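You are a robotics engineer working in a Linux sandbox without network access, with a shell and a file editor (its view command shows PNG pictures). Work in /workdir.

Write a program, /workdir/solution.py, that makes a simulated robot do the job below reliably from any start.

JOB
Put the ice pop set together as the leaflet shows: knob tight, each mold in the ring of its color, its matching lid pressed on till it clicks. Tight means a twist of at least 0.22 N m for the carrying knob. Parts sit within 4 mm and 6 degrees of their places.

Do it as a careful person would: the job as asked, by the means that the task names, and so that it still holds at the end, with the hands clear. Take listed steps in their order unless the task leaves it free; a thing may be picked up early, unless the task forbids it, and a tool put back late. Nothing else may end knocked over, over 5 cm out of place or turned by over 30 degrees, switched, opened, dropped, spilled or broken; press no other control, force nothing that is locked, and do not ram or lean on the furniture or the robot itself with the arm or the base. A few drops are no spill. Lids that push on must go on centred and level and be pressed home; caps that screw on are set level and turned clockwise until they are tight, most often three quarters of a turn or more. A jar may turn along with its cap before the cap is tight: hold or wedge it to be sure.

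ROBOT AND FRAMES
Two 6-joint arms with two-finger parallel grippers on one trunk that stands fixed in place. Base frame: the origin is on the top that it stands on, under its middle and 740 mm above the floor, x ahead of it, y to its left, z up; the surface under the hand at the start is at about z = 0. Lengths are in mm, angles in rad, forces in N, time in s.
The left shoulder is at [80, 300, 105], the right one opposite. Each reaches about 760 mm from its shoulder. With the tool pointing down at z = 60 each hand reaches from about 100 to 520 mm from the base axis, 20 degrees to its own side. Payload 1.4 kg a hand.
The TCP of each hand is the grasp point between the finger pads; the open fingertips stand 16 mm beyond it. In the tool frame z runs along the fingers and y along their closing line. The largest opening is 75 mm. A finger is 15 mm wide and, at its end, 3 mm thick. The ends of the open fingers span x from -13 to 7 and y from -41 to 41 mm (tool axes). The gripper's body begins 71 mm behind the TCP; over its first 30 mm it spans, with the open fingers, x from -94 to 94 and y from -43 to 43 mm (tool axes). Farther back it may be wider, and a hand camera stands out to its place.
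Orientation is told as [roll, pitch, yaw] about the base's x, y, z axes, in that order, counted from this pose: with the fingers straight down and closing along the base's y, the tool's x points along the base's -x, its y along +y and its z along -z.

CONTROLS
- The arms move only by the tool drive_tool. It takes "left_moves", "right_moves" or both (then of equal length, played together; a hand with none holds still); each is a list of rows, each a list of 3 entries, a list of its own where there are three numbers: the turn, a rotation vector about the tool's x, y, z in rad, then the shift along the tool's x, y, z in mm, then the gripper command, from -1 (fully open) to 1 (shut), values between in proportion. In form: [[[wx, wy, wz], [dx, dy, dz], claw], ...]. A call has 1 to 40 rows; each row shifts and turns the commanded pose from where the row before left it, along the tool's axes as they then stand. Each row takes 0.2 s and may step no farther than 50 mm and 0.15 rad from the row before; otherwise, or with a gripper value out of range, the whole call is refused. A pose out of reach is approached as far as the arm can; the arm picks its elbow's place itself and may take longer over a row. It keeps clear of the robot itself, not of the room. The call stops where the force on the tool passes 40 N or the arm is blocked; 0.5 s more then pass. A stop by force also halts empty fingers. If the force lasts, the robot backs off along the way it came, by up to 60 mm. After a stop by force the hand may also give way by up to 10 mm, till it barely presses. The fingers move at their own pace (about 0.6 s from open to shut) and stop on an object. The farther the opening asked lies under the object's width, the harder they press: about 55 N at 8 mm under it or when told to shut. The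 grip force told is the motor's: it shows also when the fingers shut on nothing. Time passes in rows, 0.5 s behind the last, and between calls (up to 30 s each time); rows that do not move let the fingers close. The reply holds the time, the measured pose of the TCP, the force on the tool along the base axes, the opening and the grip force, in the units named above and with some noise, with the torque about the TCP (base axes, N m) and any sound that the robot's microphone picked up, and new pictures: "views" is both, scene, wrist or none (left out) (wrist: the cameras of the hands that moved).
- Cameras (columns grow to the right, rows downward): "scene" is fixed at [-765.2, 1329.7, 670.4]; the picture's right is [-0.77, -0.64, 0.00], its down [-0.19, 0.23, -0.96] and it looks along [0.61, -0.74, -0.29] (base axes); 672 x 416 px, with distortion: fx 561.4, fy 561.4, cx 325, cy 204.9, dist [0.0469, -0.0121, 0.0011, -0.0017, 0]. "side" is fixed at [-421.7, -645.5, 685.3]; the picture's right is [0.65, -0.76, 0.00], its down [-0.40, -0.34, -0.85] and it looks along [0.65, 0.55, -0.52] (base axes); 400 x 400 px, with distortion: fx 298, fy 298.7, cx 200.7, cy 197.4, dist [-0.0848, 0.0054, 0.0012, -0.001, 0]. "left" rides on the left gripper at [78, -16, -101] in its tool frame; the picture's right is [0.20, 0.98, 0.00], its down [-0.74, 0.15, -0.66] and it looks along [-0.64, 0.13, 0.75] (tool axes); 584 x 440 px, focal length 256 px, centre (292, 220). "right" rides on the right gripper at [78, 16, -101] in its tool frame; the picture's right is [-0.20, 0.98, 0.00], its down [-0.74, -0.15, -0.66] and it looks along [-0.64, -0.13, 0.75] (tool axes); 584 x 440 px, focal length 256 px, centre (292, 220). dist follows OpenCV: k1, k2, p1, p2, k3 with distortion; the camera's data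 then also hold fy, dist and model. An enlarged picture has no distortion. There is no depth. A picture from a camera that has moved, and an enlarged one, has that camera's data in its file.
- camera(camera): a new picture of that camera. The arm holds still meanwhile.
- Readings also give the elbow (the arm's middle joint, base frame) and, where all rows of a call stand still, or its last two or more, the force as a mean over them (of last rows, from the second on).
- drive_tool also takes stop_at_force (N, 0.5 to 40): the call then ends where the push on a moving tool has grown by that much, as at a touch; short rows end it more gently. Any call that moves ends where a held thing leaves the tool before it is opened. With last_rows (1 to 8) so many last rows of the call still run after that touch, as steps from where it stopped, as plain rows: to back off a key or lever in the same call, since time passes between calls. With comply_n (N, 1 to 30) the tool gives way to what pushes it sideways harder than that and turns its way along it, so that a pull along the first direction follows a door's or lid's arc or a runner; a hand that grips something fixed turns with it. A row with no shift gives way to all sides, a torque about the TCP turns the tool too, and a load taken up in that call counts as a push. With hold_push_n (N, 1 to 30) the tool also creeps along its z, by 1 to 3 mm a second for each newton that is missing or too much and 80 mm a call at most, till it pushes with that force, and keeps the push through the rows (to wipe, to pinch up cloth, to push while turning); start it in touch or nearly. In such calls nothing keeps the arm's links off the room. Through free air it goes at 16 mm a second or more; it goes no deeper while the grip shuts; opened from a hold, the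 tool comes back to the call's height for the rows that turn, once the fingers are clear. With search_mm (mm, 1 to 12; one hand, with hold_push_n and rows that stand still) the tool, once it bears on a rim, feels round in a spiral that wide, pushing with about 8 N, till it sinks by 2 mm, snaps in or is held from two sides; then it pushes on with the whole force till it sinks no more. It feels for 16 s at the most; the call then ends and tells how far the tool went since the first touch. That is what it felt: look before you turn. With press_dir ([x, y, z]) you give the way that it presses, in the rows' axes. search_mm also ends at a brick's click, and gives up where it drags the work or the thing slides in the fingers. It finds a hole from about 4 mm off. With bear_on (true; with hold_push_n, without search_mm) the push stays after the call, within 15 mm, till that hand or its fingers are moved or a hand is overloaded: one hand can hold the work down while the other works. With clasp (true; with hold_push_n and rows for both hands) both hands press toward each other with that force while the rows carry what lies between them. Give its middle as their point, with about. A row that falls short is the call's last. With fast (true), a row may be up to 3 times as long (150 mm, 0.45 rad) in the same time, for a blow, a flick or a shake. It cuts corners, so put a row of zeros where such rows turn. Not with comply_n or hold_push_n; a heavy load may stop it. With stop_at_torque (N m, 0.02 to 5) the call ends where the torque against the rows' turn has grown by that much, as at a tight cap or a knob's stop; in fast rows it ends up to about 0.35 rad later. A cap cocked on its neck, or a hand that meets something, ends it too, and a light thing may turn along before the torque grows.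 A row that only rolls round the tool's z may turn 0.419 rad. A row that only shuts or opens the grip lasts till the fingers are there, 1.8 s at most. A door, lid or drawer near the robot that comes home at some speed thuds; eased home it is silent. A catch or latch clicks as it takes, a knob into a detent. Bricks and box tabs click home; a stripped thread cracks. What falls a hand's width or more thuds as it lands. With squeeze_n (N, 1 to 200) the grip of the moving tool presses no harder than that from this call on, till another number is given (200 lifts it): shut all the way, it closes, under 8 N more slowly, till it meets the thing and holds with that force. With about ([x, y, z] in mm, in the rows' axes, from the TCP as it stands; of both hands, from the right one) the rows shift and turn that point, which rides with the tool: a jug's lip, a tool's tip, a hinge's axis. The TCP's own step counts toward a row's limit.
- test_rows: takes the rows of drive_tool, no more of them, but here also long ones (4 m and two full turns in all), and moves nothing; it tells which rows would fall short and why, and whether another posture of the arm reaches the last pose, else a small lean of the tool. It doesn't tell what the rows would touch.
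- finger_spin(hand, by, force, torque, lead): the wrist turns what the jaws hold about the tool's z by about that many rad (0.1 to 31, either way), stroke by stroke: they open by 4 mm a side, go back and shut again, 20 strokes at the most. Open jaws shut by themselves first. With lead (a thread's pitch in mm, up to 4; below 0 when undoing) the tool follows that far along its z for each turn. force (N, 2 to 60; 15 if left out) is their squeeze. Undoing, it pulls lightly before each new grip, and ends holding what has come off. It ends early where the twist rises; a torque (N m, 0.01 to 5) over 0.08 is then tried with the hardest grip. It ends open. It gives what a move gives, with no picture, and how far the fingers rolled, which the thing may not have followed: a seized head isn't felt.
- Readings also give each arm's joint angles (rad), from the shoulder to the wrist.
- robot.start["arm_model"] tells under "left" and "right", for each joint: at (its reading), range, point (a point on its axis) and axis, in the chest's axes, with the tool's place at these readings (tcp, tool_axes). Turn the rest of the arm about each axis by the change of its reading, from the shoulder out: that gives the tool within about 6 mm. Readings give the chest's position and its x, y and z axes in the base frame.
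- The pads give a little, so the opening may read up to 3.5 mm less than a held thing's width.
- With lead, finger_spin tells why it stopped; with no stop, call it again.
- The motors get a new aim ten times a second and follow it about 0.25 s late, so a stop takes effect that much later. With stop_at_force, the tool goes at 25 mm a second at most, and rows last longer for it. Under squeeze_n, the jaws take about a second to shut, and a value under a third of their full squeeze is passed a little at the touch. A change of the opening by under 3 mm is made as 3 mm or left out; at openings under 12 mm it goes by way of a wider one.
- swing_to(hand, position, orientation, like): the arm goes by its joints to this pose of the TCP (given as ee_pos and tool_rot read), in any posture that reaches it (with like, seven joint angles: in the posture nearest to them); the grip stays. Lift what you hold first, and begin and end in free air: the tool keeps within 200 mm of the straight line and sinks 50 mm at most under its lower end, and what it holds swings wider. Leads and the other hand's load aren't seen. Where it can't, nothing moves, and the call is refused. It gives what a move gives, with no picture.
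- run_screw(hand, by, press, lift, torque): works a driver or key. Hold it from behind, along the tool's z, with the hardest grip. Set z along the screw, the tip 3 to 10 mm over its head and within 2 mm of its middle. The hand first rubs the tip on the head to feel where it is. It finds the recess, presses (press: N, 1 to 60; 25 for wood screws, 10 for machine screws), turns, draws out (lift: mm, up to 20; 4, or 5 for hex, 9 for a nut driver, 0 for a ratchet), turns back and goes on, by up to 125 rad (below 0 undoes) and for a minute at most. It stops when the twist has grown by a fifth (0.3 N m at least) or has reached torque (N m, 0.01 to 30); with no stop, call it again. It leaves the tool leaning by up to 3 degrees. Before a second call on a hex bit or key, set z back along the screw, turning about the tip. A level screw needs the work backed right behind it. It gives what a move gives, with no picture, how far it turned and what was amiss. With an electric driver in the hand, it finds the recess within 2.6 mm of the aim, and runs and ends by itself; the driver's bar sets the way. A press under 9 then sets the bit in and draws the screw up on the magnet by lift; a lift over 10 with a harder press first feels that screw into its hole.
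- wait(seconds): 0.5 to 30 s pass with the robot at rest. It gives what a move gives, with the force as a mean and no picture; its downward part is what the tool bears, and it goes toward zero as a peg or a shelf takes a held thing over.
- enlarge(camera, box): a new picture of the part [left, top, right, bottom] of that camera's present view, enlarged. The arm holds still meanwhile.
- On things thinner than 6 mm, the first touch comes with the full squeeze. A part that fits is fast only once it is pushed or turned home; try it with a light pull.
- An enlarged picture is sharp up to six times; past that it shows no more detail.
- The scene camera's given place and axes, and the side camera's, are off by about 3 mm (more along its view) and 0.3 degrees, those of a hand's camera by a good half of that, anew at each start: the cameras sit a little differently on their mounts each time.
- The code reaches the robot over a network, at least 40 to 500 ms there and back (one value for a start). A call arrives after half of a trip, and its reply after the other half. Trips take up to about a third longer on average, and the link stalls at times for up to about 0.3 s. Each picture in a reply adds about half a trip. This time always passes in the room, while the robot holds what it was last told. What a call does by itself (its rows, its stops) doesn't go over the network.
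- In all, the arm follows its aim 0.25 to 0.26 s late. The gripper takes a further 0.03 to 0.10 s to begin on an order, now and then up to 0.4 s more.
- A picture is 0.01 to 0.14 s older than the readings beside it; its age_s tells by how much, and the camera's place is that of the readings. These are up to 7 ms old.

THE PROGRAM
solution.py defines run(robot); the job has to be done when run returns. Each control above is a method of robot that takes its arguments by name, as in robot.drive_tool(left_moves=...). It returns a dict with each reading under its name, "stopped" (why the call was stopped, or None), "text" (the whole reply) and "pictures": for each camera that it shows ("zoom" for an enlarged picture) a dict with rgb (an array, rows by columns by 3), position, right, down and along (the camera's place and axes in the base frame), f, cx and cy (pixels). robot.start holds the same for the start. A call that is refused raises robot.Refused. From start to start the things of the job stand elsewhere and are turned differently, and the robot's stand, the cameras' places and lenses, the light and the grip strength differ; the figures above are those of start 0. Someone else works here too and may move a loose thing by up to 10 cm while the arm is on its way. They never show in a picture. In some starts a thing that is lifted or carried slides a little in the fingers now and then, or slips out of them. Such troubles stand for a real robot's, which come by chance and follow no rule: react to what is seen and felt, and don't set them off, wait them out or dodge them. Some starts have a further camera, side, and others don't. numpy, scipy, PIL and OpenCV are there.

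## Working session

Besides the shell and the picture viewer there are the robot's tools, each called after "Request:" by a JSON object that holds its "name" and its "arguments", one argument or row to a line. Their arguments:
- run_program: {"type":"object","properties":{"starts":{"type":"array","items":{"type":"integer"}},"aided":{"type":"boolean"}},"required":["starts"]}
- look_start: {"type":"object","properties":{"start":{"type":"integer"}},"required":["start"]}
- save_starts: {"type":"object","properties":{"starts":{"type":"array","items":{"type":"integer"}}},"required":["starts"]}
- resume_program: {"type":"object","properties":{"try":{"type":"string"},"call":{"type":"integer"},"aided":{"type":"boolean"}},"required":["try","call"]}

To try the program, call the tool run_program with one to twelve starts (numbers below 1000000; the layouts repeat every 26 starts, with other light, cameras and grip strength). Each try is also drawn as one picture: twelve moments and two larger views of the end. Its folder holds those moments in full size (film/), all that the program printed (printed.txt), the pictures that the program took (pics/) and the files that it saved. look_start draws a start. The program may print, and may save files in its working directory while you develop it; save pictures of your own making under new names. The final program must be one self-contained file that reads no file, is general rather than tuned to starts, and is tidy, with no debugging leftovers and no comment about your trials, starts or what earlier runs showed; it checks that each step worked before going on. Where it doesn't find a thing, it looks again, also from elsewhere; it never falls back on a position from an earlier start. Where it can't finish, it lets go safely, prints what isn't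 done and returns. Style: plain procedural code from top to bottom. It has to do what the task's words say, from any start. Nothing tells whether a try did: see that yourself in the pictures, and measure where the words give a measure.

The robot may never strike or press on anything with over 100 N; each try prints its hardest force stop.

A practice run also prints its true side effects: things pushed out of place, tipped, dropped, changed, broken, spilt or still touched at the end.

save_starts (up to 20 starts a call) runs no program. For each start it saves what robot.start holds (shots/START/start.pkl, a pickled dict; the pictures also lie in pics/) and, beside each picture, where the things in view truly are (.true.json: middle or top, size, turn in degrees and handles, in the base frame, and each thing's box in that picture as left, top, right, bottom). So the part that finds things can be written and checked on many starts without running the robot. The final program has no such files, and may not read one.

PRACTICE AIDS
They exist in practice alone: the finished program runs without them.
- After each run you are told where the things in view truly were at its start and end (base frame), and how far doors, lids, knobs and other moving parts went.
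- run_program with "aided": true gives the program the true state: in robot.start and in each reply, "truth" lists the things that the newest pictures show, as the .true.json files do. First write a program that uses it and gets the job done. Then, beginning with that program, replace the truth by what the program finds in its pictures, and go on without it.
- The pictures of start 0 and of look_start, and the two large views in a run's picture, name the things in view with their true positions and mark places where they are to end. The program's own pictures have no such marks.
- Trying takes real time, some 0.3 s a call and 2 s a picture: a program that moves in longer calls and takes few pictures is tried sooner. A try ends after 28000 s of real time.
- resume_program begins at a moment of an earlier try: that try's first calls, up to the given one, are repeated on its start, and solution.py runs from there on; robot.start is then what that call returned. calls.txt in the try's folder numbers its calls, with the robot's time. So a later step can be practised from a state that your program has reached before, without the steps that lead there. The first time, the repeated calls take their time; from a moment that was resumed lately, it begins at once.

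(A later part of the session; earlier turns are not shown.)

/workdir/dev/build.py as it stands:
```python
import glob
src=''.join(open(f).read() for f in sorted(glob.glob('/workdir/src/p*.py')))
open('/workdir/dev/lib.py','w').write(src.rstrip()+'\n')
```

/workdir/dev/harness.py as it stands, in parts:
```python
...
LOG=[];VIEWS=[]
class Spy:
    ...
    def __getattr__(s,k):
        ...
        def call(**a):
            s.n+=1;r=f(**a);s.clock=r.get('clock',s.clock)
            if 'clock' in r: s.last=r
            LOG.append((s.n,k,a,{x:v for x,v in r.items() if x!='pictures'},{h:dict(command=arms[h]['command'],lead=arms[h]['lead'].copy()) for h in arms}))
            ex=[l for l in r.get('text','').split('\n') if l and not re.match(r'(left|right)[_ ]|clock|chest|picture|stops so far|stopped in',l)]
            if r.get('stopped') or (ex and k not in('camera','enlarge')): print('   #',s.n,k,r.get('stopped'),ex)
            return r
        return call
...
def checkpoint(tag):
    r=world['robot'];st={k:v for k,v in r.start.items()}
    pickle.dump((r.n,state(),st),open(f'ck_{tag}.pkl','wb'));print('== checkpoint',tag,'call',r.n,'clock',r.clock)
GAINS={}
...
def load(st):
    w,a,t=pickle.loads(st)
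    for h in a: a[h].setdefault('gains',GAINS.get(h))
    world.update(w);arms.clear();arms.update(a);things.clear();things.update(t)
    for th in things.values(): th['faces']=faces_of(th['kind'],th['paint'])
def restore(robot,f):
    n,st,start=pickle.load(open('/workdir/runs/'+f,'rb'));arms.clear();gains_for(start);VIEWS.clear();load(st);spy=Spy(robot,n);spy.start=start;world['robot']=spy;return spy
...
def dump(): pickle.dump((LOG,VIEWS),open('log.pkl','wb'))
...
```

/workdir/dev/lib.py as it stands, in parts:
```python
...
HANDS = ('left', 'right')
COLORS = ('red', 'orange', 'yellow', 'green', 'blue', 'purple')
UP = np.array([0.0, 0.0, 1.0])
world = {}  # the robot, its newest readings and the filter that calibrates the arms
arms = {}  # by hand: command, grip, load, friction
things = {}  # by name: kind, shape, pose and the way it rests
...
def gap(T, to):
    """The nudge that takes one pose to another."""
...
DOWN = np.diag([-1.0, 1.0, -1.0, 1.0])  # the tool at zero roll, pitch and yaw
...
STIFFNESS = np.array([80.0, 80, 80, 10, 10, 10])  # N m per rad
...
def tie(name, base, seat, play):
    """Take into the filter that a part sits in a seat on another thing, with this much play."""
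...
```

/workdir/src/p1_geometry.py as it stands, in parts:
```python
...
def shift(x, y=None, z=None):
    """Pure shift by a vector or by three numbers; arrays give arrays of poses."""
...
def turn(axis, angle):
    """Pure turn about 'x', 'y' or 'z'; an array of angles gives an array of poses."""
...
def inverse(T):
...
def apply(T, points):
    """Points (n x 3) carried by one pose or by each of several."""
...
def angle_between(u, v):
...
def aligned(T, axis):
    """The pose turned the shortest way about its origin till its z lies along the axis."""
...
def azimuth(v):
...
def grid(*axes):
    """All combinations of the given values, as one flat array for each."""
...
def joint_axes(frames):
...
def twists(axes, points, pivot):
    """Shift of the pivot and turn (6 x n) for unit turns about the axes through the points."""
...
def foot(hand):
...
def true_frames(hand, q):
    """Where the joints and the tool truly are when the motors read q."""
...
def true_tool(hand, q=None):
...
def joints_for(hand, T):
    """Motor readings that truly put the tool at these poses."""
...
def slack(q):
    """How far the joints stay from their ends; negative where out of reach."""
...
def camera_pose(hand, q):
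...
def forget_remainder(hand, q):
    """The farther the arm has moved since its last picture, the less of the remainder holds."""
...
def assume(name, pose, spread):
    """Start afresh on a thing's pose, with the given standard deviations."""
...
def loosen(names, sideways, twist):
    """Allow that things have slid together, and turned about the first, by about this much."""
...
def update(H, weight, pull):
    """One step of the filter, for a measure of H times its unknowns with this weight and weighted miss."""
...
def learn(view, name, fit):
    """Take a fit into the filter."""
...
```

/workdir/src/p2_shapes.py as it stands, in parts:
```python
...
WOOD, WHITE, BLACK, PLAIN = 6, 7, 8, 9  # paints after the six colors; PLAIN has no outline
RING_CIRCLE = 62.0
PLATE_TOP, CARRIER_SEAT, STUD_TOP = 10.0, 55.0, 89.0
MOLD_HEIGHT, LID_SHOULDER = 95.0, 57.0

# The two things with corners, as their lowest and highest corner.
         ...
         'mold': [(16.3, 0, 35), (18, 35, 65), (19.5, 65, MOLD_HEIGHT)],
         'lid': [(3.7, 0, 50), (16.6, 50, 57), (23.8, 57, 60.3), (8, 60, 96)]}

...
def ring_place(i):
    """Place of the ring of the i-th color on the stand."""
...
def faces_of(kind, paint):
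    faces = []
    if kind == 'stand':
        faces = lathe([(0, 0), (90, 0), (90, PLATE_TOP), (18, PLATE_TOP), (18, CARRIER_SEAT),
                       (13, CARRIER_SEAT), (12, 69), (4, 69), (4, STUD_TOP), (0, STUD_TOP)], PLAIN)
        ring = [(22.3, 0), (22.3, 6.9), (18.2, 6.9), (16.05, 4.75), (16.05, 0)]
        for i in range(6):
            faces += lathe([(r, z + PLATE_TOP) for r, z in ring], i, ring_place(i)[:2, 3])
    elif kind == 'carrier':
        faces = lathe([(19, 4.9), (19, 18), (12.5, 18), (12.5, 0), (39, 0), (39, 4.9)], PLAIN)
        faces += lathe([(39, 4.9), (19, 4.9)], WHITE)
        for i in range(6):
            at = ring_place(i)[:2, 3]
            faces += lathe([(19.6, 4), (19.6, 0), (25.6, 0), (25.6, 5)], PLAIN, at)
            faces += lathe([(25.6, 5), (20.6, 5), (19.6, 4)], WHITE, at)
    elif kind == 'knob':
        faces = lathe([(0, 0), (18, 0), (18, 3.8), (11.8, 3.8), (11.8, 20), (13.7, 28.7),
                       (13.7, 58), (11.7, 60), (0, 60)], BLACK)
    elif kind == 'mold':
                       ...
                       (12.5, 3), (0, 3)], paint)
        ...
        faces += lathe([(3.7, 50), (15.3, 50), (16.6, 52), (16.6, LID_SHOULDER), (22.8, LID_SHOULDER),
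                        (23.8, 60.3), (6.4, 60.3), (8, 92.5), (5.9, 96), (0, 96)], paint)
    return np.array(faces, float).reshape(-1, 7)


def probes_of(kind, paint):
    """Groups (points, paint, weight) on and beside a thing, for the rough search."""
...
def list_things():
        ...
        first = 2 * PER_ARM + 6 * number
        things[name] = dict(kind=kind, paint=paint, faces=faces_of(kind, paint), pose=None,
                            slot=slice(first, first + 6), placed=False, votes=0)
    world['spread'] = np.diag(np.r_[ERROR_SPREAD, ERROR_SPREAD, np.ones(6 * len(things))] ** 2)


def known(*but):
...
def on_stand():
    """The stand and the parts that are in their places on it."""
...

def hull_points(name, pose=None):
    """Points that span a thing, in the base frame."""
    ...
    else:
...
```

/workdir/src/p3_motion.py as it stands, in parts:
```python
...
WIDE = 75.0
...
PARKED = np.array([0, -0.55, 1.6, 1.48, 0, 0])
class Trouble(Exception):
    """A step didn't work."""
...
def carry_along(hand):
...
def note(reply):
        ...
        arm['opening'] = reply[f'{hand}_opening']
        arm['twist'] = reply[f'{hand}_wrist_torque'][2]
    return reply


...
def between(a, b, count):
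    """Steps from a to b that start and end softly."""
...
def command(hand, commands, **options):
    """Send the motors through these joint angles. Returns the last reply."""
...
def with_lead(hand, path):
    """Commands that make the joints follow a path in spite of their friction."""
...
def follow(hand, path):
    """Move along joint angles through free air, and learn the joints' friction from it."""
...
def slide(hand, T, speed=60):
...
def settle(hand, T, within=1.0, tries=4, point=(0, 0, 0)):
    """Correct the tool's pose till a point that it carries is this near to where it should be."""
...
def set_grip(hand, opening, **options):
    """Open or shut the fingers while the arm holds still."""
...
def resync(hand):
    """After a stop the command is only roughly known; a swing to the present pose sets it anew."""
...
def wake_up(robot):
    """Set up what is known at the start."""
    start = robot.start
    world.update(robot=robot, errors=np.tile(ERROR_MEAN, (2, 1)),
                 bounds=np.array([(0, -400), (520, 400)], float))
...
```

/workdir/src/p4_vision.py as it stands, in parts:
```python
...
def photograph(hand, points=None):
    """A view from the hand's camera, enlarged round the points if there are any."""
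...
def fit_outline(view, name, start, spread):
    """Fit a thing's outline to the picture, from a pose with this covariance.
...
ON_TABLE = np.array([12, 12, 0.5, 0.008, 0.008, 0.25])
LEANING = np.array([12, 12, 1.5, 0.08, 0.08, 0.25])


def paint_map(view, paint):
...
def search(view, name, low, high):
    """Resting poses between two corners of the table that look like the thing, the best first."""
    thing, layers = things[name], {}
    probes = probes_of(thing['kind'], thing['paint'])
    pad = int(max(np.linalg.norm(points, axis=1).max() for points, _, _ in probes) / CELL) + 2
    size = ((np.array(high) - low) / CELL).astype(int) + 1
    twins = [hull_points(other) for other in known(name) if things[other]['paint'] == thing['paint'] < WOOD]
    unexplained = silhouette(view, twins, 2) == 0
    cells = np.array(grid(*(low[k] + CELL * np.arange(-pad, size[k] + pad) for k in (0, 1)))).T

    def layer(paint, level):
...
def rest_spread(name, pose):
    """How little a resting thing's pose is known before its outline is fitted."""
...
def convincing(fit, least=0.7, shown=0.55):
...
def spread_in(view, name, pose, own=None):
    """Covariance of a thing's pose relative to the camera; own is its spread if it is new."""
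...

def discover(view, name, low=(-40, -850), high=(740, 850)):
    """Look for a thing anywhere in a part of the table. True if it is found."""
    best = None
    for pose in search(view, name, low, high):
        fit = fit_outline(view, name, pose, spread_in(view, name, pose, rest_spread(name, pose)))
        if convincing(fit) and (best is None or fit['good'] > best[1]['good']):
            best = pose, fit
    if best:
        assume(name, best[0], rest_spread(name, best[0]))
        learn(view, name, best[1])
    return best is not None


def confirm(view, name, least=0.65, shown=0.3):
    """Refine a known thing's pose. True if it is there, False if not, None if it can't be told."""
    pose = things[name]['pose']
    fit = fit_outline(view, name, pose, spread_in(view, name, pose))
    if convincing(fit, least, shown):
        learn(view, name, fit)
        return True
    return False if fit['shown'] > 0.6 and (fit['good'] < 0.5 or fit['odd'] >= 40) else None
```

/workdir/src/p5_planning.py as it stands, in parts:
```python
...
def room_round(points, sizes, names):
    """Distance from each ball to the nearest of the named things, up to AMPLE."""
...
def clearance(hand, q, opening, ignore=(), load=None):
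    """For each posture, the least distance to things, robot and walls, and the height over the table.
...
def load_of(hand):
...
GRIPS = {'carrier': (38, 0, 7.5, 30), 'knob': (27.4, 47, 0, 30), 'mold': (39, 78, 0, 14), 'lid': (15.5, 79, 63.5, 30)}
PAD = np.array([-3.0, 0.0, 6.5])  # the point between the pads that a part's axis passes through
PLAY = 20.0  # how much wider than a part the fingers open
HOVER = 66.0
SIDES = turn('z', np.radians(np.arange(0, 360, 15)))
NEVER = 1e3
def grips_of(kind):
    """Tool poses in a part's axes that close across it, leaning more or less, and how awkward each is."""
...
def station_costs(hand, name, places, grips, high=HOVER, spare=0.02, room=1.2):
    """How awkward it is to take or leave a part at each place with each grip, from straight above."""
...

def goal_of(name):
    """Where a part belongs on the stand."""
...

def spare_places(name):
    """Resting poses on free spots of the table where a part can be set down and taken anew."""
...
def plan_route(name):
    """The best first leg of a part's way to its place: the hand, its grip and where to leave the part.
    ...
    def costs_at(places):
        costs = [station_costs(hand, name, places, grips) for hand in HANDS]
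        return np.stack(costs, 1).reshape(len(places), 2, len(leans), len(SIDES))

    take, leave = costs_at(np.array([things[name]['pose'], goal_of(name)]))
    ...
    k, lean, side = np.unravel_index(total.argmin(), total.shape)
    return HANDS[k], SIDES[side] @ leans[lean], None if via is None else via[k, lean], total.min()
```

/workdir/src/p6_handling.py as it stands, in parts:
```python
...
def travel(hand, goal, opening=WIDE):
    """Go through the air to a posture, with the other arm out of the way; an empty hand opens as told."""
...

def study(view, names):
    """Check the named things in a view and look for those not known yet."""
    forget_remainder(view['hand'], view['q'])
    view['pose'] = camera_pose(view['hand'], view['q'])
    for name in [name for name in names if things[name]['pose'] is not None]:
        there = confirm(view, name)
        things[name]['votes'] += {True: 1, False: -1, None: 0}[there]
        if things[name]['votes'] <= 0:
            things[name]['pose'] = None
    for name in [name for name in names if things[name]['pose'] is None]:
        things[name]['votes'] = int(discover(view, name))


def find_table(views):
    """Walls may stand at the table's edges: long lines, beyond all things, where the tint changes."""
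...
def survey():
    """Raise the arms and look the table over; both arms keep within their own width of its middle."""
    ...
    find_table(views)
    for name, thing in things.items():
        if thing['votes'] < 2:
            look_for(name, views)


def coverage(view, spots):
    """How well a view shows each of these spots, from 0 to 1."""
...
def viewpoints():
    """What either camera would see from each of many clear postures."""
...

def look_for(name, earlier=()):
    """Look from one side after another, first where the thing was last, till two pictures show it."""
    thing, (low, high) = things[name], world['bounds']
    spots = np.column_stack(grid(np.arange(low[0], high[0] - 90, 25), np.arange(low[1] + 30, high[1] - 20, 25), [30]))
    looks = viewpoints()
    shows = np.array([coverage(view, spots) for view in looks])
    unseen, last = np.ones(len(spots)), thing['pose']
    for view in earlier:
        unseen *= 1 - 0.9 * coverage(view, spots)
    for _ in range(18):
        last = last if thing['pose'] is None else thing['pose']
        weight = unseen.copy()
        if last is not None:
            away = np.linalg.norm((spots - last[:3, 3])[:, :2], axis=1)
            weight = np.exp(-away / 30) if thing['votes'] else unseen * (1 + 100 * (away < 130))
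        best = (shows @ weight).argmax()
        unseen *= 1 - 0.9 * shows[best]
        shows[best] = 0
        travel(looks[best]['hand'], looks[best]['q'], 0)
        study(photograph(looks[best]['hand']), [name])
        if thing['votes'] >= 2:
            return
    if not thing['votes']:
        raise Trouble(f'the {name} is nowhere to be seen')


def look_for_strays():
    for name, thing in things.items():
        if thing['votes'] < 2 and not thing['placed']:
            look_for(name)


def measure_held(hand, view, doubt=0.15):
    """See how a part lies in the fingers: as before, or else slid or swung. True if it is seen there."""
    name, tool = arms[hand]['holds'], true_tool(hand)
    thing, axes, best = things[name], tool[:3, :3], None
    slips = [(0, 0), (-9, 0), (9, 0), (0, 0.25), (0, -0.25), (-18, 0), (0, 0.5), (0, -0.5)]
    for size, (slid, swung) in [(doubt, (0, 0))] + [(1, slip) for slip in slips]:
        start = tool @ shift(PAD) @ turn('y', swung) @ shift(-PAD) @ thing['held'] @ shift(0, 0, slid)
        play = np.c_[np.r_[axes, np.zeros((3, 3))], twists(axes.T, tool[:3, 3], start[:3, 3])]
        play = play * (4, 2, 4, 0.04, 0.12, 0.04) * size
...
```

```bash
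cd /workdir && python - <<'E'
p='src/p2_shapes.py';s=open(p).read()
s=s.replace("""PLATE_TOP, CARRIER_SEAT, STUD_TOP = 10.0, 55.0, 89.0
MOLD_HEIGHT, LID_SHOULDER = 95.0, 57.0
""","""PLATE_TOP, MOLD_SEAT, CARRIER_SEAT, STUD_TOP = 10.0, 11.0, 55.0, 89.0
MOLD_HEIGHT, LID_SHOULDER, LID_TOP = 95.0, 57.0, 60.3
""")
s=s.replace("(23.8, 57, 60.3)","(23.8, 57, LID_TOP)").replace("(23.8, 60.3), (6.4, 60.3)","(23.8, LID_TOP), (6.4, LID_TOP)")
s=s.replace("""        things[name] = dict(kind=kind, paint=paint, faces=faces_of(kind, paint), pose=None,
                            slot=slice(first, first + 6), placed=False, votes=0)
""","""        things[name] = dict(kind=kind, paint=paint, faces=faces_of(kind, paint), slot=slice(first, first + 6),
                            pose=None, last=None, votes=0, handled=False, placed=False, fast=False, troubles=0)
""")
s=s.replace('''def hull_points(''','''def base_of(name):
    """The thing that a part sits on."""
    return name.replace('lid', 'mold') if things[name]['kind'] == 'lid' else 'stand'


def goal_of(name):
    """Where a part belongs."""
    thing, base = things[name], things[base_of(name)]['pose']
    if thing['kind'] == 'mold':
        return base @ ring_place(thing['paint']) @ shift(0, 0, MOLD_SEAT)
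    height = {'carrier': CARRIER_SEAT, 'knob': CARRIER_SEAT + 18, 'lid': MOLD_HEIGHT - LID_SHOULDER}
    return base @ shift(0, 0, height[thing['kind']])


def move_stand(pose):
    """Give the stand a new pose, with all that is on it."""
    step = pose @ inverse(things['stand']['pose'])
    for name in on_stand():
        things[name]['pose'] = step @ things[name]['pose']


def lose(name):
    """A thing isn't where it was thought to be."""
    thing = things[name]
    thing.update(last=thing['pose'][:3, 3], votes=0)
    if name != 'stand' or len(on_stand()) == 1 and not things['carrier']['handled']:
        thing.update(pose=None, placed=False, fast=False)


def hull_points(''')
open(p,'w').write(s)

p='src/p5_planning.py';s=open(p).read()
a=s.index('def goal_of(');b=s.index('def spare_places(');s=s[:a]+s[b:]
s=s.replace("""        return np.stack(costs, 1).reshape(len(places), 2, len(leans), len(SIDES))
""","""        costs = np.stack(costs, 1).reshape(len(places), 2, len(leans), len(SIDES))
        return costs + whim(name, costs.shape[:-1] + (1,))
""")
s=s.replace('''def spare_places(''','''def whim(name, shape):
    """Random costs that grow with the troubles that a part has given, so that other ways get tried."""
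    troubles = things[name]['troubles']
    return np.random.default_rng(troubles).uniform(0, 0.4 * troubles, shape)


def spare_places(''')
open(p,'w').write(s)

p='src/p3_motion.py';s=open(p).read()
s=s.replace("""        arm['twist'] = reply[f'{hand}_wrist_torque'][2]
""","""        arm['twist'] = reply[f'{hand}_wrist_torque'][2]
    world['clicked'] |= any(sound in str(reply.get('heard')) for sound in ('snap', 'click'))
""")
s=s.replace("world.update(robot=robot, errors","world.update(robot=robot, clicked=False, errors")
open(p,'w').write(s)

p='src/p4_vision.py';s=open(p).read()
s=s.replace("""    probes = probes_of(thing['kind'], thing['paint'])
""","""    probes = probes_of(thing['kind'], thing['paint'])
    for part in on_stand()[1:] if name == 'stand' else ():
        if things[part]['paint'] < WOOD:
            seat = inverse(thing['pose']) @ things[part]['pose']
            probes += [(apply(seat, points), paint, weight / 4)
                       for points, paint, weight in probes_of(things[part]['kind'], things[part]['paint'])]
""")
a=s.index('def discover(');s=s[:a]+'''def discover(view, name, low=(-40, -850), high=(740, 850)):
    """Look for a thing anywhere in a part of the table, and in its place if it was handled. True if found."""
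    if name == 'stand' and things[name]['pose'] is not None:
        return find_stand_again(view, low, high)
    guesses, best = [(pose, rest_spread(name, pose), 0.55) for pose in search(view, name, low, high)], None
    if things[name]['handled']:
        guesses.append((goal_of(name) @ shift(0, 0, 3), NEAR_PLACE, 0.3))
    for pose, spread, shown in guesses:
        fit = fit_outline(view, name, pose, spread_in(view, name, pose, spread))
        if convincing(fit, 0.7, shown) and (best is None or fit['good'] > best[2]['good']):
            best = pose, spread, fit
    if best:
        assume(name, *best[:2])
        learn(view, name, best[2])
    return best is not None


def confirm(view, name, least=0.65, shown=0.3):
    """Refine a known thing's pose. True if it is there, False if not, None if it can't be told."""
    pose = things[name]['pose']
    fit = fit_outline(view, name, pose, spread_in(view, name, pose))
    if convincing(fit, least, shown):
        learn(view, name, fit)
        return True
    return False if fit['shown'] > 0.6 and (fit['good'] < 0.5 or fit['odd'] >= 40) else None


def confirm_stand(view, sideways=1.5, twist=0.02):
    """Refine the stand with the parts on it, which may have slid together. Gives the names of those seen."""
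    loosen(on_stand(), sideways, twist)
    seen = [name for name in on_stand() if confirm(view, name, shown=0.15)]
    return seen + ['stand'] if set(seen) - {'knob'} else []


def find_stand_again(view, low, high):
    """Look for the stand, with all that is on it, in a part of the table. True if it is found."""
    before = things['stand']['pose']
    guesses, counts = [before] + search(view, 'stand', low, high), []
    for guess in guesses:
        move_stand(guess)
        poses = {name: things[name]['pose'] for name in on_stand() if things[name]['paint'] not in (WHITE, BLACK)}
        fits = [fit_outline(view, name, pose, spread_in(view, name, pose, ON_TABLE / 2)) for name, pose in poses.items()]
        counts.append(sum(fit['count'] for fit in fits if convincing(fit, 0.7, 0.15)))
    found = max(counts) > 60
    move_stand(guesses[np.argmax(counts)] if found else before)
    return found and bool(confirm_stand(view, 8, 0.12))
'''
s=s.replace("""LEANING = np.array([12, 12, 1.5, 0.08, 0.08, 0.25])
""","""LEANING = np.array([12, 12, 1.5, 0.08, 0.08, 0.25])
NEAR_PLACE = np.array([4, 4, 4, 0.08, 0.08, 0.1])
""")
open(p,'w').write(s)

p='src/p6_handling.py';s=open(p).read()
a=s.index('def study(');b=s.index('def find_table(')
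s=s[:a]+'''def study(view, names):
    """Check the named things in a view and look for those that are missing."""
    forget_remainder(view['hand'], view['q'])
    view['pose'] = camera_pose(view['hand'], view['q'])
    for name in [name for name in names if things[name]['votes']]:
        there = bool(confirm_stand(view)) if name == 'stand' and on_stand()[1:] else confirm(view, name)
        things[name]['votes'] += {True: 1, False: -1, None: 0}[there]
        if not things[name]['votes']:
            lose(name)
    for name in [name for name in names if not things[name]['votes']]:
        things[name]['votes'] = int(discover(view, name))


'''+s[b:]
s=s.replace("""    for name, thing in things.items():
        if thing['votes'] < 2:
            look_for(name, views)
""","""    for name in things:
        look_for(name, views)
""")
a=s.index('def look_for(');s=s[:a]+'''def look_for(name, earlier=()):
    """Look from one side after another, first where the thing was last, till two pictures show it."""
    thing, (low, high) = things[name], world['bounds']
    if thing['votes'] >= 2:
        return
    spots = np.column_stack(grid(np.arange(low[0], high[0] - 60, 25), np.arange(low[1] + 30, high[1] - 20, 25), [30]))
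    looks = viewpoints()
    shows = np.array([coverage(view, spots) for view in looks])
    unseen, tried = np.ones(len(spots)), 0
    for view in earlier:
        unseen *= 1 - 0.9 * coverage(view, spots)
    for _ in range(18):
        last, weight = thing['pose'][:3, 3] if thing['votes'] else thing['last'], unseen
        if last is not None:
            away = np.linalg.norm((spots - last)[:, :2], axis=1)
            weight = np.exp(-away / 30) if thing['votes'] else unseen * (1 + 100 * (away < 130))
        best = (shows @ weight).argmax()
        unseen = unseen * (1 - 0.9 * shows[best])
        shows[best] = 0
        travel(looks[best]['hand'], looks[best]['q'], 0)
        tried = tried + 1 if thing['votes'] else 0
        study(photograph(looks[best]['hand']), [name])
        if thing['votes'] >= 2:
            return
        if thing['votes'] and tried >= 3:
            lose(name)


def measure_held(hand, view, doubt=0.15):
    """See how a part lies in the fingers: as before, or else slid or swung. True if it is seen there."""
    name, tool = arms[hand]['holds'], true_tool(hand)
    thing, axes, best = things[name], tool[:3, :3], None
    slips = [(0, 0), (-9, 0), (9, 0), (0, 0.25), (0, -0.25), (-18, 0), (0, 0.5), (0, -0.5)]
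    for size, least, shown, (slid, swung) in [(doubt, 0.62, 0.15, (0, 0))] + [(1, 0.68, 0.25, slip) for slip in slips]:
        start = tool @ shift(PAD) @ turn('y', swung) @ shift(-PAD) @ thing['held'] @ shift(0, 0, slid)
        play = np.c_[np.r_[axes, np.zeros((3, 3))], twists(axes.T, tool[:3, 3], start[:3, 3])]
        play = play * (4, 2, 4, 0.04, 0.12, 0.04) * size
        fit = fit_outline(view, name, start, play @ play.T)
        if convincing(fit, least, shown) and (best is None or fit['good'] > best['good'] + 0.08):
            best = fit
        if best and best['good'] > 0.82:
            break
    if best:
        thing['held'] = inverse(tool) @ best['pose']
        carry_along(hand)
    return best is not None


def glance(hand):
    """Take a picture and bring the things near the hand up to date. Gives the names of those seen."""
    view, held = photograph(hand), arms[hand]['holds']
    seen = [held] if held and measure_held(hand, view) else []
    seen += confirm_stand(view)
    for name in known(held, 'leaflet', *on_stand()):
        middle = hull_points(name).mean(0)
        there = confirm(view, name) if np.linalg.norm(middle - view['pose'][:3, 3]) < 350 else None
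        if there:
            things[name]['votes'] += 1
            seen.append(name)
        elif there is False:
            lose(name)
            things[name]['votes'] = int(discover(view, name, middle[:2] - 130, middle[:2] + 130))
    carry_along(hand)
    return seen


# ---------------------------------------------------------------- taking and leaving parts

def tool_for(name, place, lift=0.0):
    """The tool's pose that has the held part this high over a place."""
    return shift(0, 0, lift) @ place @ inverse(things[name]['held'])


def gripping(hand, name):
    return -7 < arms[hand]['opening'] - GRIPS[things[name]['kind']][0] < 4


def doubt(name):
    """Have a thing looked at again before anything more is done with it."""
    things[name]['votes'] = min(things[name]['votes'], 1)


def reach_round(hand, name, grip, lift=HOVER):
    """Look at a part from over it and go straight down round it with open fingers."""
    thing = things[name]
    travel(hand, joints_for(hand, shift(0, 0, lift) @ thing['pose'] @ grip))
    if not thing['placed']:
        loosen([name], 2, 0.04)
    if not {name, 'stand' if thing['placed'] else name} & set(glance(hand)):
        doubt('stand' if thing['placed'] else name)
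        raise Trouble(f'the {name} isn\\'t where it was')
    if station_costs(hand, name, thing['pose'][None], grip[None], lift, spare=0, room=0.5)[0, 0] >= NEVER:
        raise Trouble(f'there is no room to take the {name} in this way')
    target = thing['pose'] @ grip
    arms[hand]['claw'] = 1 - 2 * (GRIPS[thing['kind']][0] + PLAY) / WIDE
    slide(hand, shift(0, 0, lift - 5) @ target, 15)
    slide(hand, shift(0, 0, 3) @ target, 50)
    settle(hand, target, 1.5, 3)


def pick_up(hand, name, grip):
    thing = things[name]
    reach_round(hand, name, grip)
    set_grip(hand, 0, squeeze_n=GRIPS[thing['kind']][3])
    thing.update(handled=True, placed=False)
    if not gripping(hand, name):
        set_grip(hand, GRIPS[thing['kind']][0] + PLAY)
        doubt(name)
        raise Trouble(f'the fingers missed the {name}')
    held = inverse(true_tool(hand)) @ thing['pose']
    held[1, 3] -= apply(held, [grip[2, 3] * UP])[0, 1]  # the fingers centre it
    assume(name, thing['pose'], np.zeros(6))
    arms[hand]['holds'], thing['held'] = name, held
    slide(hand, shift(0, 0, HOVER) @ true_tool(hand), 70)
    if not (gripping(hand, name) and measure_held(hand, photograph(hand, hull_points(name)), 1)):
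        raise Trouble(f'the {name} isn\\'t seen in the fingers')


def rise(hand, lift=HOVER):
    """Go straight up, as far as the arm's reach allows."""
    poses = shift(0, 0, np.linspace(0, lift, 12)) @ true_tool(hand)
    within = np.cumprod(slack(joints_for(hand, poses[1:])) > 0).sum()
    if within:
        slide(hand, poses[within], 70)


def easiest(hand, name, places, lift=HOVER):
    """Of several places, the number of that which the held part gets to most easily."""
    costs = station_costs(hand, name, places, inverse(things[name]['held'])[None], lift, spare=0, room=0.5)
    if costs.min(initial=NEVER) >= NEVER:
        raise Trouble(f'the {name} lies so in the fingers that it can\\'t be put there')
    return costs.argmin()


def let_go(hand):
    """Stop pushing, open the fingers a little, go straight up and see where the part has come to rest."""
    arm = arms[hand]
    name, arm['holds'] = arm['holds'], None
    assume(name, things[name]['pose'], np.array([2.5, 2.5, 2.5, 0.04, 0.04, 0.04]))
    doubt(name)
    command(hand, [arm['q']])
    set_grip(hand, GRIPS[things[name]['kind']][0] + PLAY)
    rise(hand)
    glance(hand)


def set_down(hand, name, places):
    """Leave the held part on the table, at one of these places."""
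    places = (places[:, None] @ SIDES).reshape(-1, 4, 4)
    place = places[easiest(hand, name, places)]
    travel(hand, joints_for(hand, tool_for(name, place, HOVER)))
    glance(hand)
    easiest(hand, name, place[None])
    if room_round(hull_points(name, place), 0, known(name)).min() < 3:
        raise Trouble(f'the spot for the {name} is no longer free')
    slide(hand, tool_for(name, place, 8), 50)
    slide(hand, tool_for(name, place, -2), 15)
    let_go(hand)


def put_aside(hand, name):
    """Leave the held part on a free spot: resting if it can be, else just as it hangs."""
    places = spare_places(name)
    try:
        return set_down(hand, name, places)
    except Trouble:
        if arms[hand]['adrift']:
            raise
    hanging = shift(-hull_points(name).mean(0)) @ things[name]['pose']
    hanging[2, 3] -= hull_points(name, hanging)[:, 2].min() - 2
    places = (shift(places[:, :3, 3] * (1, 1, 0))[:, None] @ SIDES @ hanging).reshape(-1, 4, 4)
    set_down(hand, name, places[None, easiest(hand, name, places)])


def recover():
    """After a trouble: draw the hands back and empty them."""
    for hand, arm in arms.items():
        name = arm['holds']
        if arm['adrift']:
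            resync(hand)
        if name and not gripping(hand, name):
            arm['holds'] = None
            lose(name)
        if not arm['holds'] and arm['claw'] == 1 and arm['opening'] > 4:
            set_grip(hand, min(arm['opening'] + PLAY, WIDE))
        room, height = clearance(hand, arm['q'][None], arm['opening'], load=load_of(hand), ignore=[arm['holds']])
        if room[0] < 15 or height[0] < 40:
            rise(hand)
        if arm['holds']:
            measure_held(hand, photograph(hand), 1)
            put_aside(hand, name)


'''
open(p,'w').write(s)
E
cat > src/p7_job.py <<'E'
# ---------------------------------------------------------------- fitting parts

# For each kind, heights over its place: to look from, to aim from, to steer for, and to count as on.
STAGES = {'carrier': (50, 20, -8, 3.5), 'knob': (40, 21, 1, 11), 'mold': (HOVER, 14, -6, 4),
          'lid': (HOVER, 13, 0, 7)}
# How far a part that is on may lie off its place: along x, y and z, and tilted about x and y.
SEAT_PLAY = {'carrier': (0.4, 0.4, 0.3, 0.004, 0.004), 'knob': (0.5, 0.5, 10, 0.02, 0.02),
             'mold': (0.9, 0.9, 0.3, 0.004, 0.004), 'lid': (1, 1, 3, 0.02, 0.02)}
TIGHT = 0.42  # N m, as read: well over what is asked, with room for the joints' friction
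TIPS = np.array([7.0, 0.0, 16.0])  # the fingertips' edge that is lowest when the tool leans outward


def off_place(name):
    """How far a part is beside and above its place, and how much it is tilted."""
    pose, goal = things[name]['pose'], goal_of(name)
    mouth = [(0, 0, LID_SHOULDER if things[name]['kind'] == 'lid' else 0)]
    miss = (apply(pose, mouth) - apply(goal, mouth))[0]
    return np.hypot(*miss[:2]), miss[2], angle_between(pose[:3, 2], goal[:3, 2])


def is_on(name):
    """Whether a part sits on its place, if not yet fast."""
    beside, above, tilt = off_place(name)
    return beside < 6 and above < STAGES[things[name]['kind']][3] and tilt < 0.09


def bearing_down(hand, q, point, force):
    """How far the joints' commands must lie beyond a posture to press straight down at a point."""
    frames = true_frames(hand, q)
    levers = np.cross(joint_axes(frames), point - frames[..., :6, :3, 3])[..., 2]
    return -1e-3 * force * levers / STIFFNESS


def lower_onto_place(hand, name):
    """Bring the held part over its place and lower it in stages, aiming anew at each."""
    kind = things[name]['kind']
    high, low, end, _ = STAGES[kind]
    turns = SIDES[::4] if kind == 'carrier' else SIDES
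    turned = turns[easiest(hand, name, goal_of(name) @ turns, high)]

    def aim(lift):
        return tool_for(name, goal_of(name) @ turned, lift)

    def centre(lift, within):
        mouth = apply(things[name]['held'], [(0, 0, 50 if kind == 'lid' else 0)])[0]
        settle(hand, aim(lift), within, 5, mouth)

    travel(hand, joints_for(hand, aim(high)))
    if 'stand' not in glance(hand):
        doubt('stand')
        raise Trouble('the stand isn\'t where it was')
    easiest(hand, name, (goal_of(name) @ turned)[None], high - 10)
    centre(high - 5, 2.0)
    for _ in range(3):
        slide(hand, aim(low), 40)
        glance(hand)
        centre(low, 0.9)
        slide(hand, aim(end), 15)
        glance(hand)
        if is_on(name):
            return
    raise Trouble(f'the {name} doesn\'t go onto its place')


def press_lid(name):
    """Press on a lid with a fingertip on each side of its handle, harder and harder till it clicks."""
    lid, leans = things[name], np.radians(np.arange(7.5, 46, 7.5))
    grips = (SIDES @ (shift(0, 0, LID_TOP + 4) @ turn('y', -leans) @ DOWN @ shift(-TIPS))[:, None]).reshape(-1, 4, 4)
    costs = []
    for hand in HANDS:
        yielding = bearing_down(hand, joints_for(hand, lid['pose'] @ grips), lid['pose'][:3, 3], 40)
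        costs.append(station_costs(hand, name, lid['pose'][None], grips, 48)[0] + 6 * np.linalg.norm(yielding, axis=1))
    costs = np.array(costs) + whim(name, (2, len(grips))) / 2
    if costs.min() >= NEVER:
        raise Trouble(f'no hand can press on the {name}')
    k, best = np.unravel_index(costs.argmin(), costs.shape)
    hand = HANDS[k]
    reach_round(hand, name, grips[best], 48)
    set_grip(hand, 22)
    above = true_tool(hand)
    slide(hand, shift(0, 0, -5) @ lid['pose'] @ grips[best], 15)
    touching, tips = arms[hand]['command'], apply(above, [TIPS])[0]
    for force in range(5, 41, 5):
        pressing = touching + bearing_down(hand, touching, tips, force)
        if command(hand, [pressing] * 2)['stopped'] or world['clicked']:
            break
    if arms[hand]['adrift']:
        resync(hand)
    else:
        command(hand, between(pressing, touching, 4))
    slide(hand, above, 30)
    set_grip(hand, GRIPS['lid'][0] + PLAY)
    rise(hand, 48)
    assume(name, lid['pose'], np.array([1.5, 1.5, 2.5, 0.03, 0.03, 0.03]))
    glance(hand)
    if not world['clicked']:
        lid.update(placed=False, votes=1)
        raise Trouble(f'the {name} hasn\'t clicked')


def knob_strokes():
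    """The hand, and its grips along the longest clockwise stroke that it can make on the knob."""
    knob, best = things['knob']['pose'], (0, None, None)
    leans = [grip for grip in grips_of('knob')[0] if 0.2 < grip[0, 2] < 0.55 and grip[2, 2] < 0]
    for hand in HANDS:
        facing = azimuth(knob[:3, 3] - foot(hand)[:3, 3]) - azimuth(knob[:3, 0])
        for grip in leans:
            grips = turn('z', facing + np.arange(15, -16, -1) * 0.1) @ grip
            fine = station_costs(hand, 'knob', knob[None], grips, 10, spare=0.1, room=3)[0] < NEVER
            fine[:] = [fine[min(k, 15):max(k, 15) + 1].all() for k in range(31)]
            worth = fine.sum() - 10 * grip[0, 2]
            if fine.sum() > 8 and worth > best[0]:
                best = worth, hand, grips[fine]
    if best[1] is None:
        raise Trouble('no hand can turn the knob')
    return best[1:]


def tighten_knob():
    """Screw the knob down stroke by stroke, bearing on it so that the stand doesn't turn along."""
    hand, grips = knob_strokes()
    arm, knob, width = arms[hand], things['knob'], GRIPS['knob'][0]
    stroke, middle = np.arange(len(grips)) * -0.1, len(grips) // 2

    def postures(angles):
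        level = aligned(knob['pose'], UP)
        level[:2, 3] = goal_of('knob')[:2, 3]
        return joints_for(hand, level @ turn('z', angles) @ grips[0])

    def pressed(angles, force):
        q = postures(angles)
        return with_lead(hand, q) + bearing_down(hand, q, knob['pose'][:3, 3], force)

    reach_round(hand, 'knob', grips[middle], 32)
    at, snug, tight = stroke[middle], False, False
    for _ in range(int(60 / -stroke[-1]) + 4):
        follow(hand, postures(np.linspace(at, 0, int(-at / 0.14) + 2)))
        assume('knob', knob['pose'], np.array([1.5, 1.5, 1.5, 0.02, 0.02, 0.001]))
        if 'knob' in glance(hand) and not is_on('knob'):
            break
        settle(hand, true_tool(hand, postures(0.0)), 1.2, 2)
        set_grip(hand, 0, squeeze_n=36)
        if not gripping(hand, 'knob'):
            break
        if snug:  # go on in small steps and read the twist after each
            for step in pressed(np.arange(0, -0.7, -0.035), 20):
                stopped = command(hand, [step])['stopped']
                tight = not stopped and arm['twist'] > TIGHT
                if tight or stopped:
                    break
            snug = False
        else:
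            steps = pressed(stroke, 14)
            command(hand, steps[:2])
            snug = bool(command(hand, steps[2:], stop_at_torque=0.15)['stopped']) or arm['twist'] > 0.22
        angles = np.arange(0, stroke[-1] - 0.1, -0.02)
        at = angles[np.abs(postures(angles) - arm['q']).max(1).argmin()]
        if not arm['adrift']:
            command(hand, between(arm['command'], postures(at), 2))
        set_grip(hand, width + 14)
        if arm['adrift']:
            resync(hand)
        if tight:
            break
    set_grip(hand, width + PLAY)
    rise(hand, 40)
    assume('knob', knob['pose'], np.array([1.5, 1.5, 2.5, 0.02, 0.02, 0.001]))
    loosen(on_stand(), 3, 0.1)
    if 'stand' not in glance(hand):
        doubt('stand')
    if not tight or off_place('knob')[1] > 2.5:
        knob.update(placed=False, votes=1)
        raise Trouble('the knob isn\'t tight')


# ---------------------------------------------------------------- the job

STEPS = [['carrier'], ['knob']] + [[f'{color} {kind}' for color in colors]
                                   for kind in ('mold', 'lid') for colors in (COLORS[:3], COLORS[3:])]


def undone():
    """The parts still to be fitted, step by step."""
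    steps = [[name for name in step if not things[name]['fast']] for step in STEPS]
    return [step for step in steps if step]


def advance(name):
    """Do the next thing that a part needs: find it, carry it one leg of its way, or make it fast."""
    thing = things[name]
    for needed in ('stand', name):
        look_for(needed)
        if not things[needed]['votes']:
            raise Trouble(f'the {needed} is nowhere to be seen')
    if thing['placed'] or is_on(name):
        tie(name, base_of(name), goal_of(name), SEAT_PLAY[thing['kind']])
        thing['placed'] = True
        if thing['kind'] == 'knob':
            tighten_knob()
        if thing['kind'] == 'lid':
            press_lid(name)
        thing['fast'], world['clicked'] = True, False
        return
    hand, grip, via = plan_route(name)
    pick_up(hand, name, grip)
    if via is None:
        lower_onto_place(hand, name)
        let_go(hand)
    else:
        set_down(hand, name, via[None])


def clear_up():
    """Get the hands free and clear after a trouble, even if that brings new ones."""
    for _ in range(4):
        try:
            return recover()
        except Trouble as trouble:
            print(f'{trouble}; drawing back')
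    for hand, arm in arms.items():
        if arm['holds']:
            name, arm['holds'] = arm['holds'], None
            set_grip(hand, WIDE)
            lose(name)


def run(robot):
    wake_up(robot)
    survey()
    for _ in range(120):
        if not undone():
            break
        name = min(undone()[0], key=lambda name: things[name]['troubles'])
        if things[name]['troubles'] >= 8:
            break
        try:
            advance(name)
        except Trouble as trouble:
            print(f'{name}: {trouble}')
            things[name]['troubles'] += 1
            clear_up()
    for hand in HANDS:
        travel(hand, PARKED, 0)
    print('not done: ' + ', '.join(sum(undone(), [])) if undone() else 'the set is put together')
E
sed -i 's/None if via is None else via\[k, lean\], total.min()/None if via is None else via[k, lean]/' src/p5_planning.py; tail -c 200 src/p5_planning.py; python dev/build.py
```

```text
(f'no hand can take the {name} to its place')
    k, lean, side = np.unravel_index(total.argmin(), total.shape)
    return HANDS[k], SIDES[side] @ leans[lean], None if via is None else via[k, lean]
```

```bash
cd /workdir && python - <<'E'
p='src/p3_motion.py';s=open(p).read()
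s=s.replace("""    world['clicked'] |= any(sound in str(reply.get('heard')) for sound in ('snap', 'click'))
""","""    if world['at work'] and any(sound in str(reply.get('heard')) for sound in ('snap', 'click')):
        things[world['at work']]['clicked'] = True
""").replace("world['at work']","world['part']").replace("clicked=False, errors","part=None, errors")
open(p,'w').write(s)
p='src/p2_shapes.py';s=open(p).read()
s=s.replace("pose=None, last=None, votes=0, handled=False, placed=False, fast=False, troubles=0)","pose=None, last=None, votes=0, troubles=0,\n                            handled=False, placed=False, clicked=False, fast=False)")
open(p,'w').write(s)
p='src/p7_job.py';s=open(p).read()
s=s.replace("world['clicked']:","lid['clicked']:").replace("thing['fast'], world['clicked'] = True, False","thing['fast'] = True")
s=s.replace("""    thing = things[name]
    for needed""","""    thing, world['part'] = things[name], name
    for needed""")
s=s.replace("""    hand, grip, via = plan_route(name)
    pick_up""","""    hand, grip, via = plan_route(name)
    thing['clicked'] = False
    pick_up""")
open(p,'w').write(s)
p='dev/harness.py';s=open(p).read()
s=s.replace("""    for th in things.values(): th['faces']=faces_of(th['kind'],th['paint'])
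""","""    world.setdefault('part',None)
    for th in things.values():
        th['faces']=faces_of(th['kind'],th['paint'])
        for k,v in dict(last=None,troubles=0,handled=False,clicked=False,fast=False).items(): th.setdefault(k,v)
""")
s=s.replace("""            if r.get('stopped') or (ex and k not in('camera','enlarge')): print('   #',s.n,k,r.get('stopped'),ex)
""","""            if r.get('stopped') or (ex and k not in('camera','enlarge')): say('   #',k,(r.get('stopped') or '')[:110],[e[:150] for e in ex])
""")
s=s.replace("print('== checkpoint',tag,'call',r.n,'clock',r.clock)","say('== checkpoint',tag)")
s+='''
def say(*a):
    r=world.get('robot')
    with open('log.txt','a') as f: print(f"{getattr(r,'n',0):4d} {getattr(r,'clock',0):6.0f}",*a,file=f)
def lean_of(G): return round(float(np.degrees(np.arctan2(np.hypot(*G[:2,2]),-G[2,2]))))
def watch():
    "wrap the library's steps with log lines"
    def wrap(name,after,before=None):
        f=getattr(lib,name)
        def g(*a,**k):
            if before: before(*a,**k)
            r=f(*a,**k)
            if after: after(r,*a,**k)
            return r
        setattr(lib,name,g)
    def at(n): return None if things[n]['pose'] is None else f"{centre(n).round()} tilt {np.degrees(angle_between(things[n]['pose'][:3,2],UP)):.0f} v{things[n]['votes']}"
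    wrap('plan_route',lambda r,n:say(n,at(n),r[0],'lean',lean_of(r[1]),'' if r[2] is None else f'via {centre(n,r[2]).round()} tilt {np.degrees(angle_between(r[2][:3,2],UP)):.0f}'))
    wrap('pick_up',lambda r,h,n,G:say('   held',arms[h]['opening'],gap(np.eye(4),things[n]['held']@G)))
    def gl(r,h):
        n=world['part']
        if n and things[n]['pose'] is not None and things['stand']['pose'] is not None and off_place(n)[0]<30: say('     glance',n in r,'stand' in r,np.array(off_place(n)),arms[h]['twist'] if n=='knob' else '')
        elif n and n not in r: say('     glance: no',n,at(n))
    wrap('glance',gl)
    wrap('lose',None,lambda n:world['part'] and say('   lose',n,at(n)))
    wrap('study',lambda r,v,ns:len(ns)==1 and say('   study',ns[0],v['hand'],at(ns[0])))
    wrap('survey',lambda r:(say('survey',world['bounds'].ravel(),{n:t['votes'] for n,t in things.items() if t['votes']<2}),checkpoint('survey')))
    wrap('advance',lambda r,n:things[n]['fast'] and checkpoint(n.replace(' ','_')))
    wrap('reach_round',lambda r,h,n,G,*a:things[n]['placed'] and say('   round',n,h,'lean',lean_of(G)))
    def pl(r,n):
        k=[l for l in LOG[-16:] if 'snap' in str(l[3].get('heard'))]
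        if k: say('   force',[max(l[3][h+'_wrist_force'][2] for h in HANDS) for l in LOG[-16:] if l[0]<=k[0][0] and 'clock' in l[3]][-4:])
    wrap('press_lid',pl)
    def out(*a): say('!!',*a);print(*a)
    lib.print=out
'''
open(p,'w').write(s)
E
python dev/build.py; cat > solution.py <<'E'
import sys; sys.path.insert(0,'/workdir/dev')
from harness import *
def run(robot):
  try:
    restore(robot,'013_start4/ck_survey.pkl');watch()
    lib.wake_up=lib.survey=lambda *a:None
    lib.STEPS=[[n] for n in ['carrier','red mold','red lid','orange mold','orange lid','yellow mold','yellow lid','purple mold','purple lid']]
    p=lib.press_lid
    lib.press_lid=lambda n:n=='purple lid' or p(n)
    lib.run(world['robot'])
  finally: dump()
E
```

```text
(no output)
```

Request:
{"name": "resume_program", "arguments": {
  "try": "013_start4",
  "call": 32
}}

```text
start 4: the program ran to its end; ended at 527 s after 285 calls; force stops 0; side effects: none; picture: runs/023_start4/film.png
truly, at the start (base frame, mm): ice pop stand middle [340.0, -170.0, 45.0], turned -89.0 degrees; mold carrier middle [326.0, -404.0, 9.0], turned -79.0 degrees; red ice pop mold middle [476.0, -32.0, 48.0], turned 15.0 degrees; orange ice pop mold middle [155.0, -123.0, 48.0], turned -176.0 degrees; yellow ice pop mold middle [113.0, 156.0, 48.0], turned -1.0 degrees; green ice pop mold middle [465.0, -634.0, 48.0], turned 55.0 degrees; blue ice pop mold middle [472.0, 311.0, 48.0], turned -109.0 degrees; purple ice pop mold middle [483.0, -536.0, 48.0], turned -112.0 degrees; carrying knob middle [471.0, -419.0, 16.0], turned -5.0 degrees; red ice pop lid middle [377.0, 140.0, 18.0], turned 115.0 degrees; orange ice pop lid middle [422.0, 48.0, 18.0], turned -120.0 degrees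; yellow ice pop lid middle [243.0, -37.0, 55.0], turned -91.0 degrees; green ice pop lid middle [111.0, 13.0, 18.0], turned -177.0 degrees; blue ice pop lid middle [324.0, 268.0, 18.0], turned -135.0 degrees; purple ice pop lid middle [557.0, 141.0, 18.0], turned 52.0 degrees; lid holder middle [287.0, 75.0, 29.0], turned -90.0 degrees
truly, at the end (base frame, mm): ice pop stand middle [340.0, -170.0, 45.0], turned -89.0 degrees; mold carrier middle [340.0, -171.0, 64.0], turned -30.0 degrees; red ice pop mold middle [341.0, -109.0, 58.0], turned 31.0 degrees; orange ice pop mold middle [394.0, -140.0, 58.0], turned 137.0 degrees; yellow ice pop mold middle [394.0, -202.0, 58.0], turned 2.0 degrees; green ice pop mold middle [465.0, -634.0, 48.0], turned 55.0 degrees; blue ice pop mold middle [472.0, 311.0, 48.0], turned -109.0 degrees; purple ice pop mold middle [285.0, -140.0, 58.0], turned -63.0 degrees; carrying knob middle [471.0, -419.0, 16.0], turned -5.0 degrees; red ice pop lid middle [341.0, -109.0, 97.0], turned -63.0 degrees; orange ice pop lid middle [394.0, -140.0, 97.0], turned 124.0 degrees; yellow ice pop lid middle [394.0, -202.0, 97.0], turned -154.0 degrees; green ice pop lid middle [111.0, 13.0, 18.0], turned -177.0 degrees; blue ice pop lid middle [324.0, 268.0, 18.0], turned -135.0 degrees; purple ice pop lid middle [285.0, -140.0, 98.0], turned 87.0 degrees; lid holder middle [287.0, 75.0, 29.0], turned -90.0 degrees
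yellow lid: the yellow lid isn't seen in the fingers
the set is put together
```

```bash
cd /workdir; cat runs/023_start4/log.txt | cut -c1-220
```

```text
  32      0 carrier [ 325. -401.    9.] tilt 0 v3 right lean 15 
  40     64    held 39.0 [-1.11  0.12 -0.59  0.   -0.   -0.  ]
  42     69      glance True True [ 2.98 47.16  0.01] 
  45     73      glance True True [ 0.53 22.7   0.  ] 
  48     77      glance True True [ 0.18 -0.34  0.  ] 
  52     81      glance True True [ 0.31 -0.17  0.  ] 
  52     81 == checkpoint carrier
  52     81 red mold [474. -29.  47.] tilt 0 v7 right lean 30 
  59     92    held 38.2 [-0.97  0.28 -0.61 -0.   -0.02 -0.  ]
  61     96      glance True True [ 1.34 65.01  0.01] 
  64    100      glance True True [ 0.48 13.03  0.  ] 
  66    102      glance True True [ 1.75 -1.73  0.01] 
  70    107      glance True True [ 0.84 -0.27  0.01] 
  70    107 == checkpoint red_mold
  70    107 red lid [374. 144.  18.] tilt 71 v5 left lean 98 via [205. 282.  18.] tilt 71
  80    131    held 14.2 [-0.37  0.23 -0.44 -0.    0.01  0.01]
  88    144 red lid [205. 282.  16.] tilt 71 v2 right lean 30 
  98    166    held 13.9 [-4.23 -0.39 -2.5  -0.   -0.01  0.  ]
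 101    177      glance False True [ 0.58 64.91  0.01] 
 104    181      glance True True [ 0.55 11.75  0.01] 
 106    183      glance True True [0.73 0.04 0.  ] 
 110    188      glance True True [ 0.68 -0.25  0.01] 
 112    193      glance True True [0.68 0.75 0.  ] 
 115    198    round red lid right lean 15
 120    203    # drive_tool  ['heard: snap']
 125    208      glance True True [ 0.85 -0.38  0.  ] 
 125    208    force [3.5, 8.7, 12.9, 15.9]
 125    208 == checkpoint red_lid
 125    208 orange mold [ 153. -119.   47.] tilt 0 v7 right lean 15 
 133    221    held 37.1 [ 0.85  0.23 -2.35  0.02 -0.02 -0.01]
 135    226      glance True True [ 3.78 66.62  0.  ] 
 138    230      glance True True [ 1.01 13.04  0.  ] 
 145    238      glance False True [ 0.95 -0.09  0.  ] 
 149    243      glance True True [1.36 1.51 0.01] 
 149    243 == checkpoint orange_mold
 149    243 orange lid [421.  52.  18.] tilt 71 v15 left lean 53 
 160    265    held 14.7 [-2.73  0.4  -0.03 -0.03 -0.01  0.02]
 162    274      glance False True [ 3.97 70.81  0.01] 
 166    279      glance False True [ 2.66 15.16  0.  ] 
 170    284      glance False True [4.52 2.24 0.01] 
 174    289      glance True True [1.99 1.03 0.01] 
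 178    299      glance True True [1.54 0.89 0.01] 
 180    303    round orange lid right lean 15
 187    311    # drive_tool  ['heard: snap']
 192    316      glance True True [ 1.67 -1.32  0.01] 
 192    316    force [9.5, 13.1, 17.4, 21.7]
 192    316 == checkpoint orange_lid
 192    316 yellow mold [110. 159.  48.] tilt 0 v6 right lean 30 
 199    329    held 37.0 [ 0.9   0.05  1.02  0.   -0.03 -0.01]
 201    336      glance True True [ 1.85 63.96  0.01] 
 204    340      glance True True [ 1.33 14.55  0.01] 
 210    347      glance True True [ 0.59 -1.74  0.  ] 
 214    352      glance True True [2.86 0.36 0.  ] 
 214    352 == checkpoint yellow_mold
 214    352 yellow lid [241. -34.  55.] tilt 5 v19 right lean 23 
 221    364 !! yellow lid: the yellow lid isn't seen in the fingers
 231    384 yellow lid [ 306. -377.   20.] tilt 70 v2 right lean 30 
 239    395    held 14.6 [-2.1  -0.39  0.09 -0.01  0.    0.01]
 241    404      glance True True [ 3.17 72.18  0.06] 
 244    408      glance True True [ 0.76 12.34  0.  ] 
 246    410      glance True True [1.1  1.02 0.01] 
 250    415      glance True True [ 1.95 -0.48  0.01] 
 252    417      glance True True [ 1.03 -0.03  0.01] 
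 255    422    round yellow lid right lean 15
 261    429    # drive_tool  ['heard: snap']
 266    434      glance True True [ 1.09 -1.31  0.01] 
 266    434    force [4.7, 9.0, 13.9, 17.8]
 266    434 == checkpoint yellow_lid
 266    434 purple mold [ 484. -534.   47.] tilt 0 v6 right lean 30 
 273    447    held 38.2 [ 0.84 -0.05 -0.57  0.01 -0.03 -0.  ]
 275    454      glance True True [ 3.99 64.58  0.02] 
 278    458      glance True True [ 0.7  12.29  0.  ] 
 285    466      glance True True [4.19 0.75 0.08] 
 289    470      glance True True [5.15 1.13 0.03] 
 289    470 == checkpoint purple_mold
 289    470 purple lid [555. 145.  18.] tilt 71 v7 left lean 53 
 300    496    held 14.4 [ 2.1   0.29 -2.7  -0.01 -0.01  0.01]
 302    504      glance True True [ 2.94 67.15  0.  ] 
 306    509      glance True True [ 3.59 14.1   0.01] 
 310    514      glance True True [1.81 1.46 0.01] 
 314    519      glance True True [0.98 0.92 0.02] 
 314    519 == checkpoint purple_lid
 317    527 !! the set is put together
```

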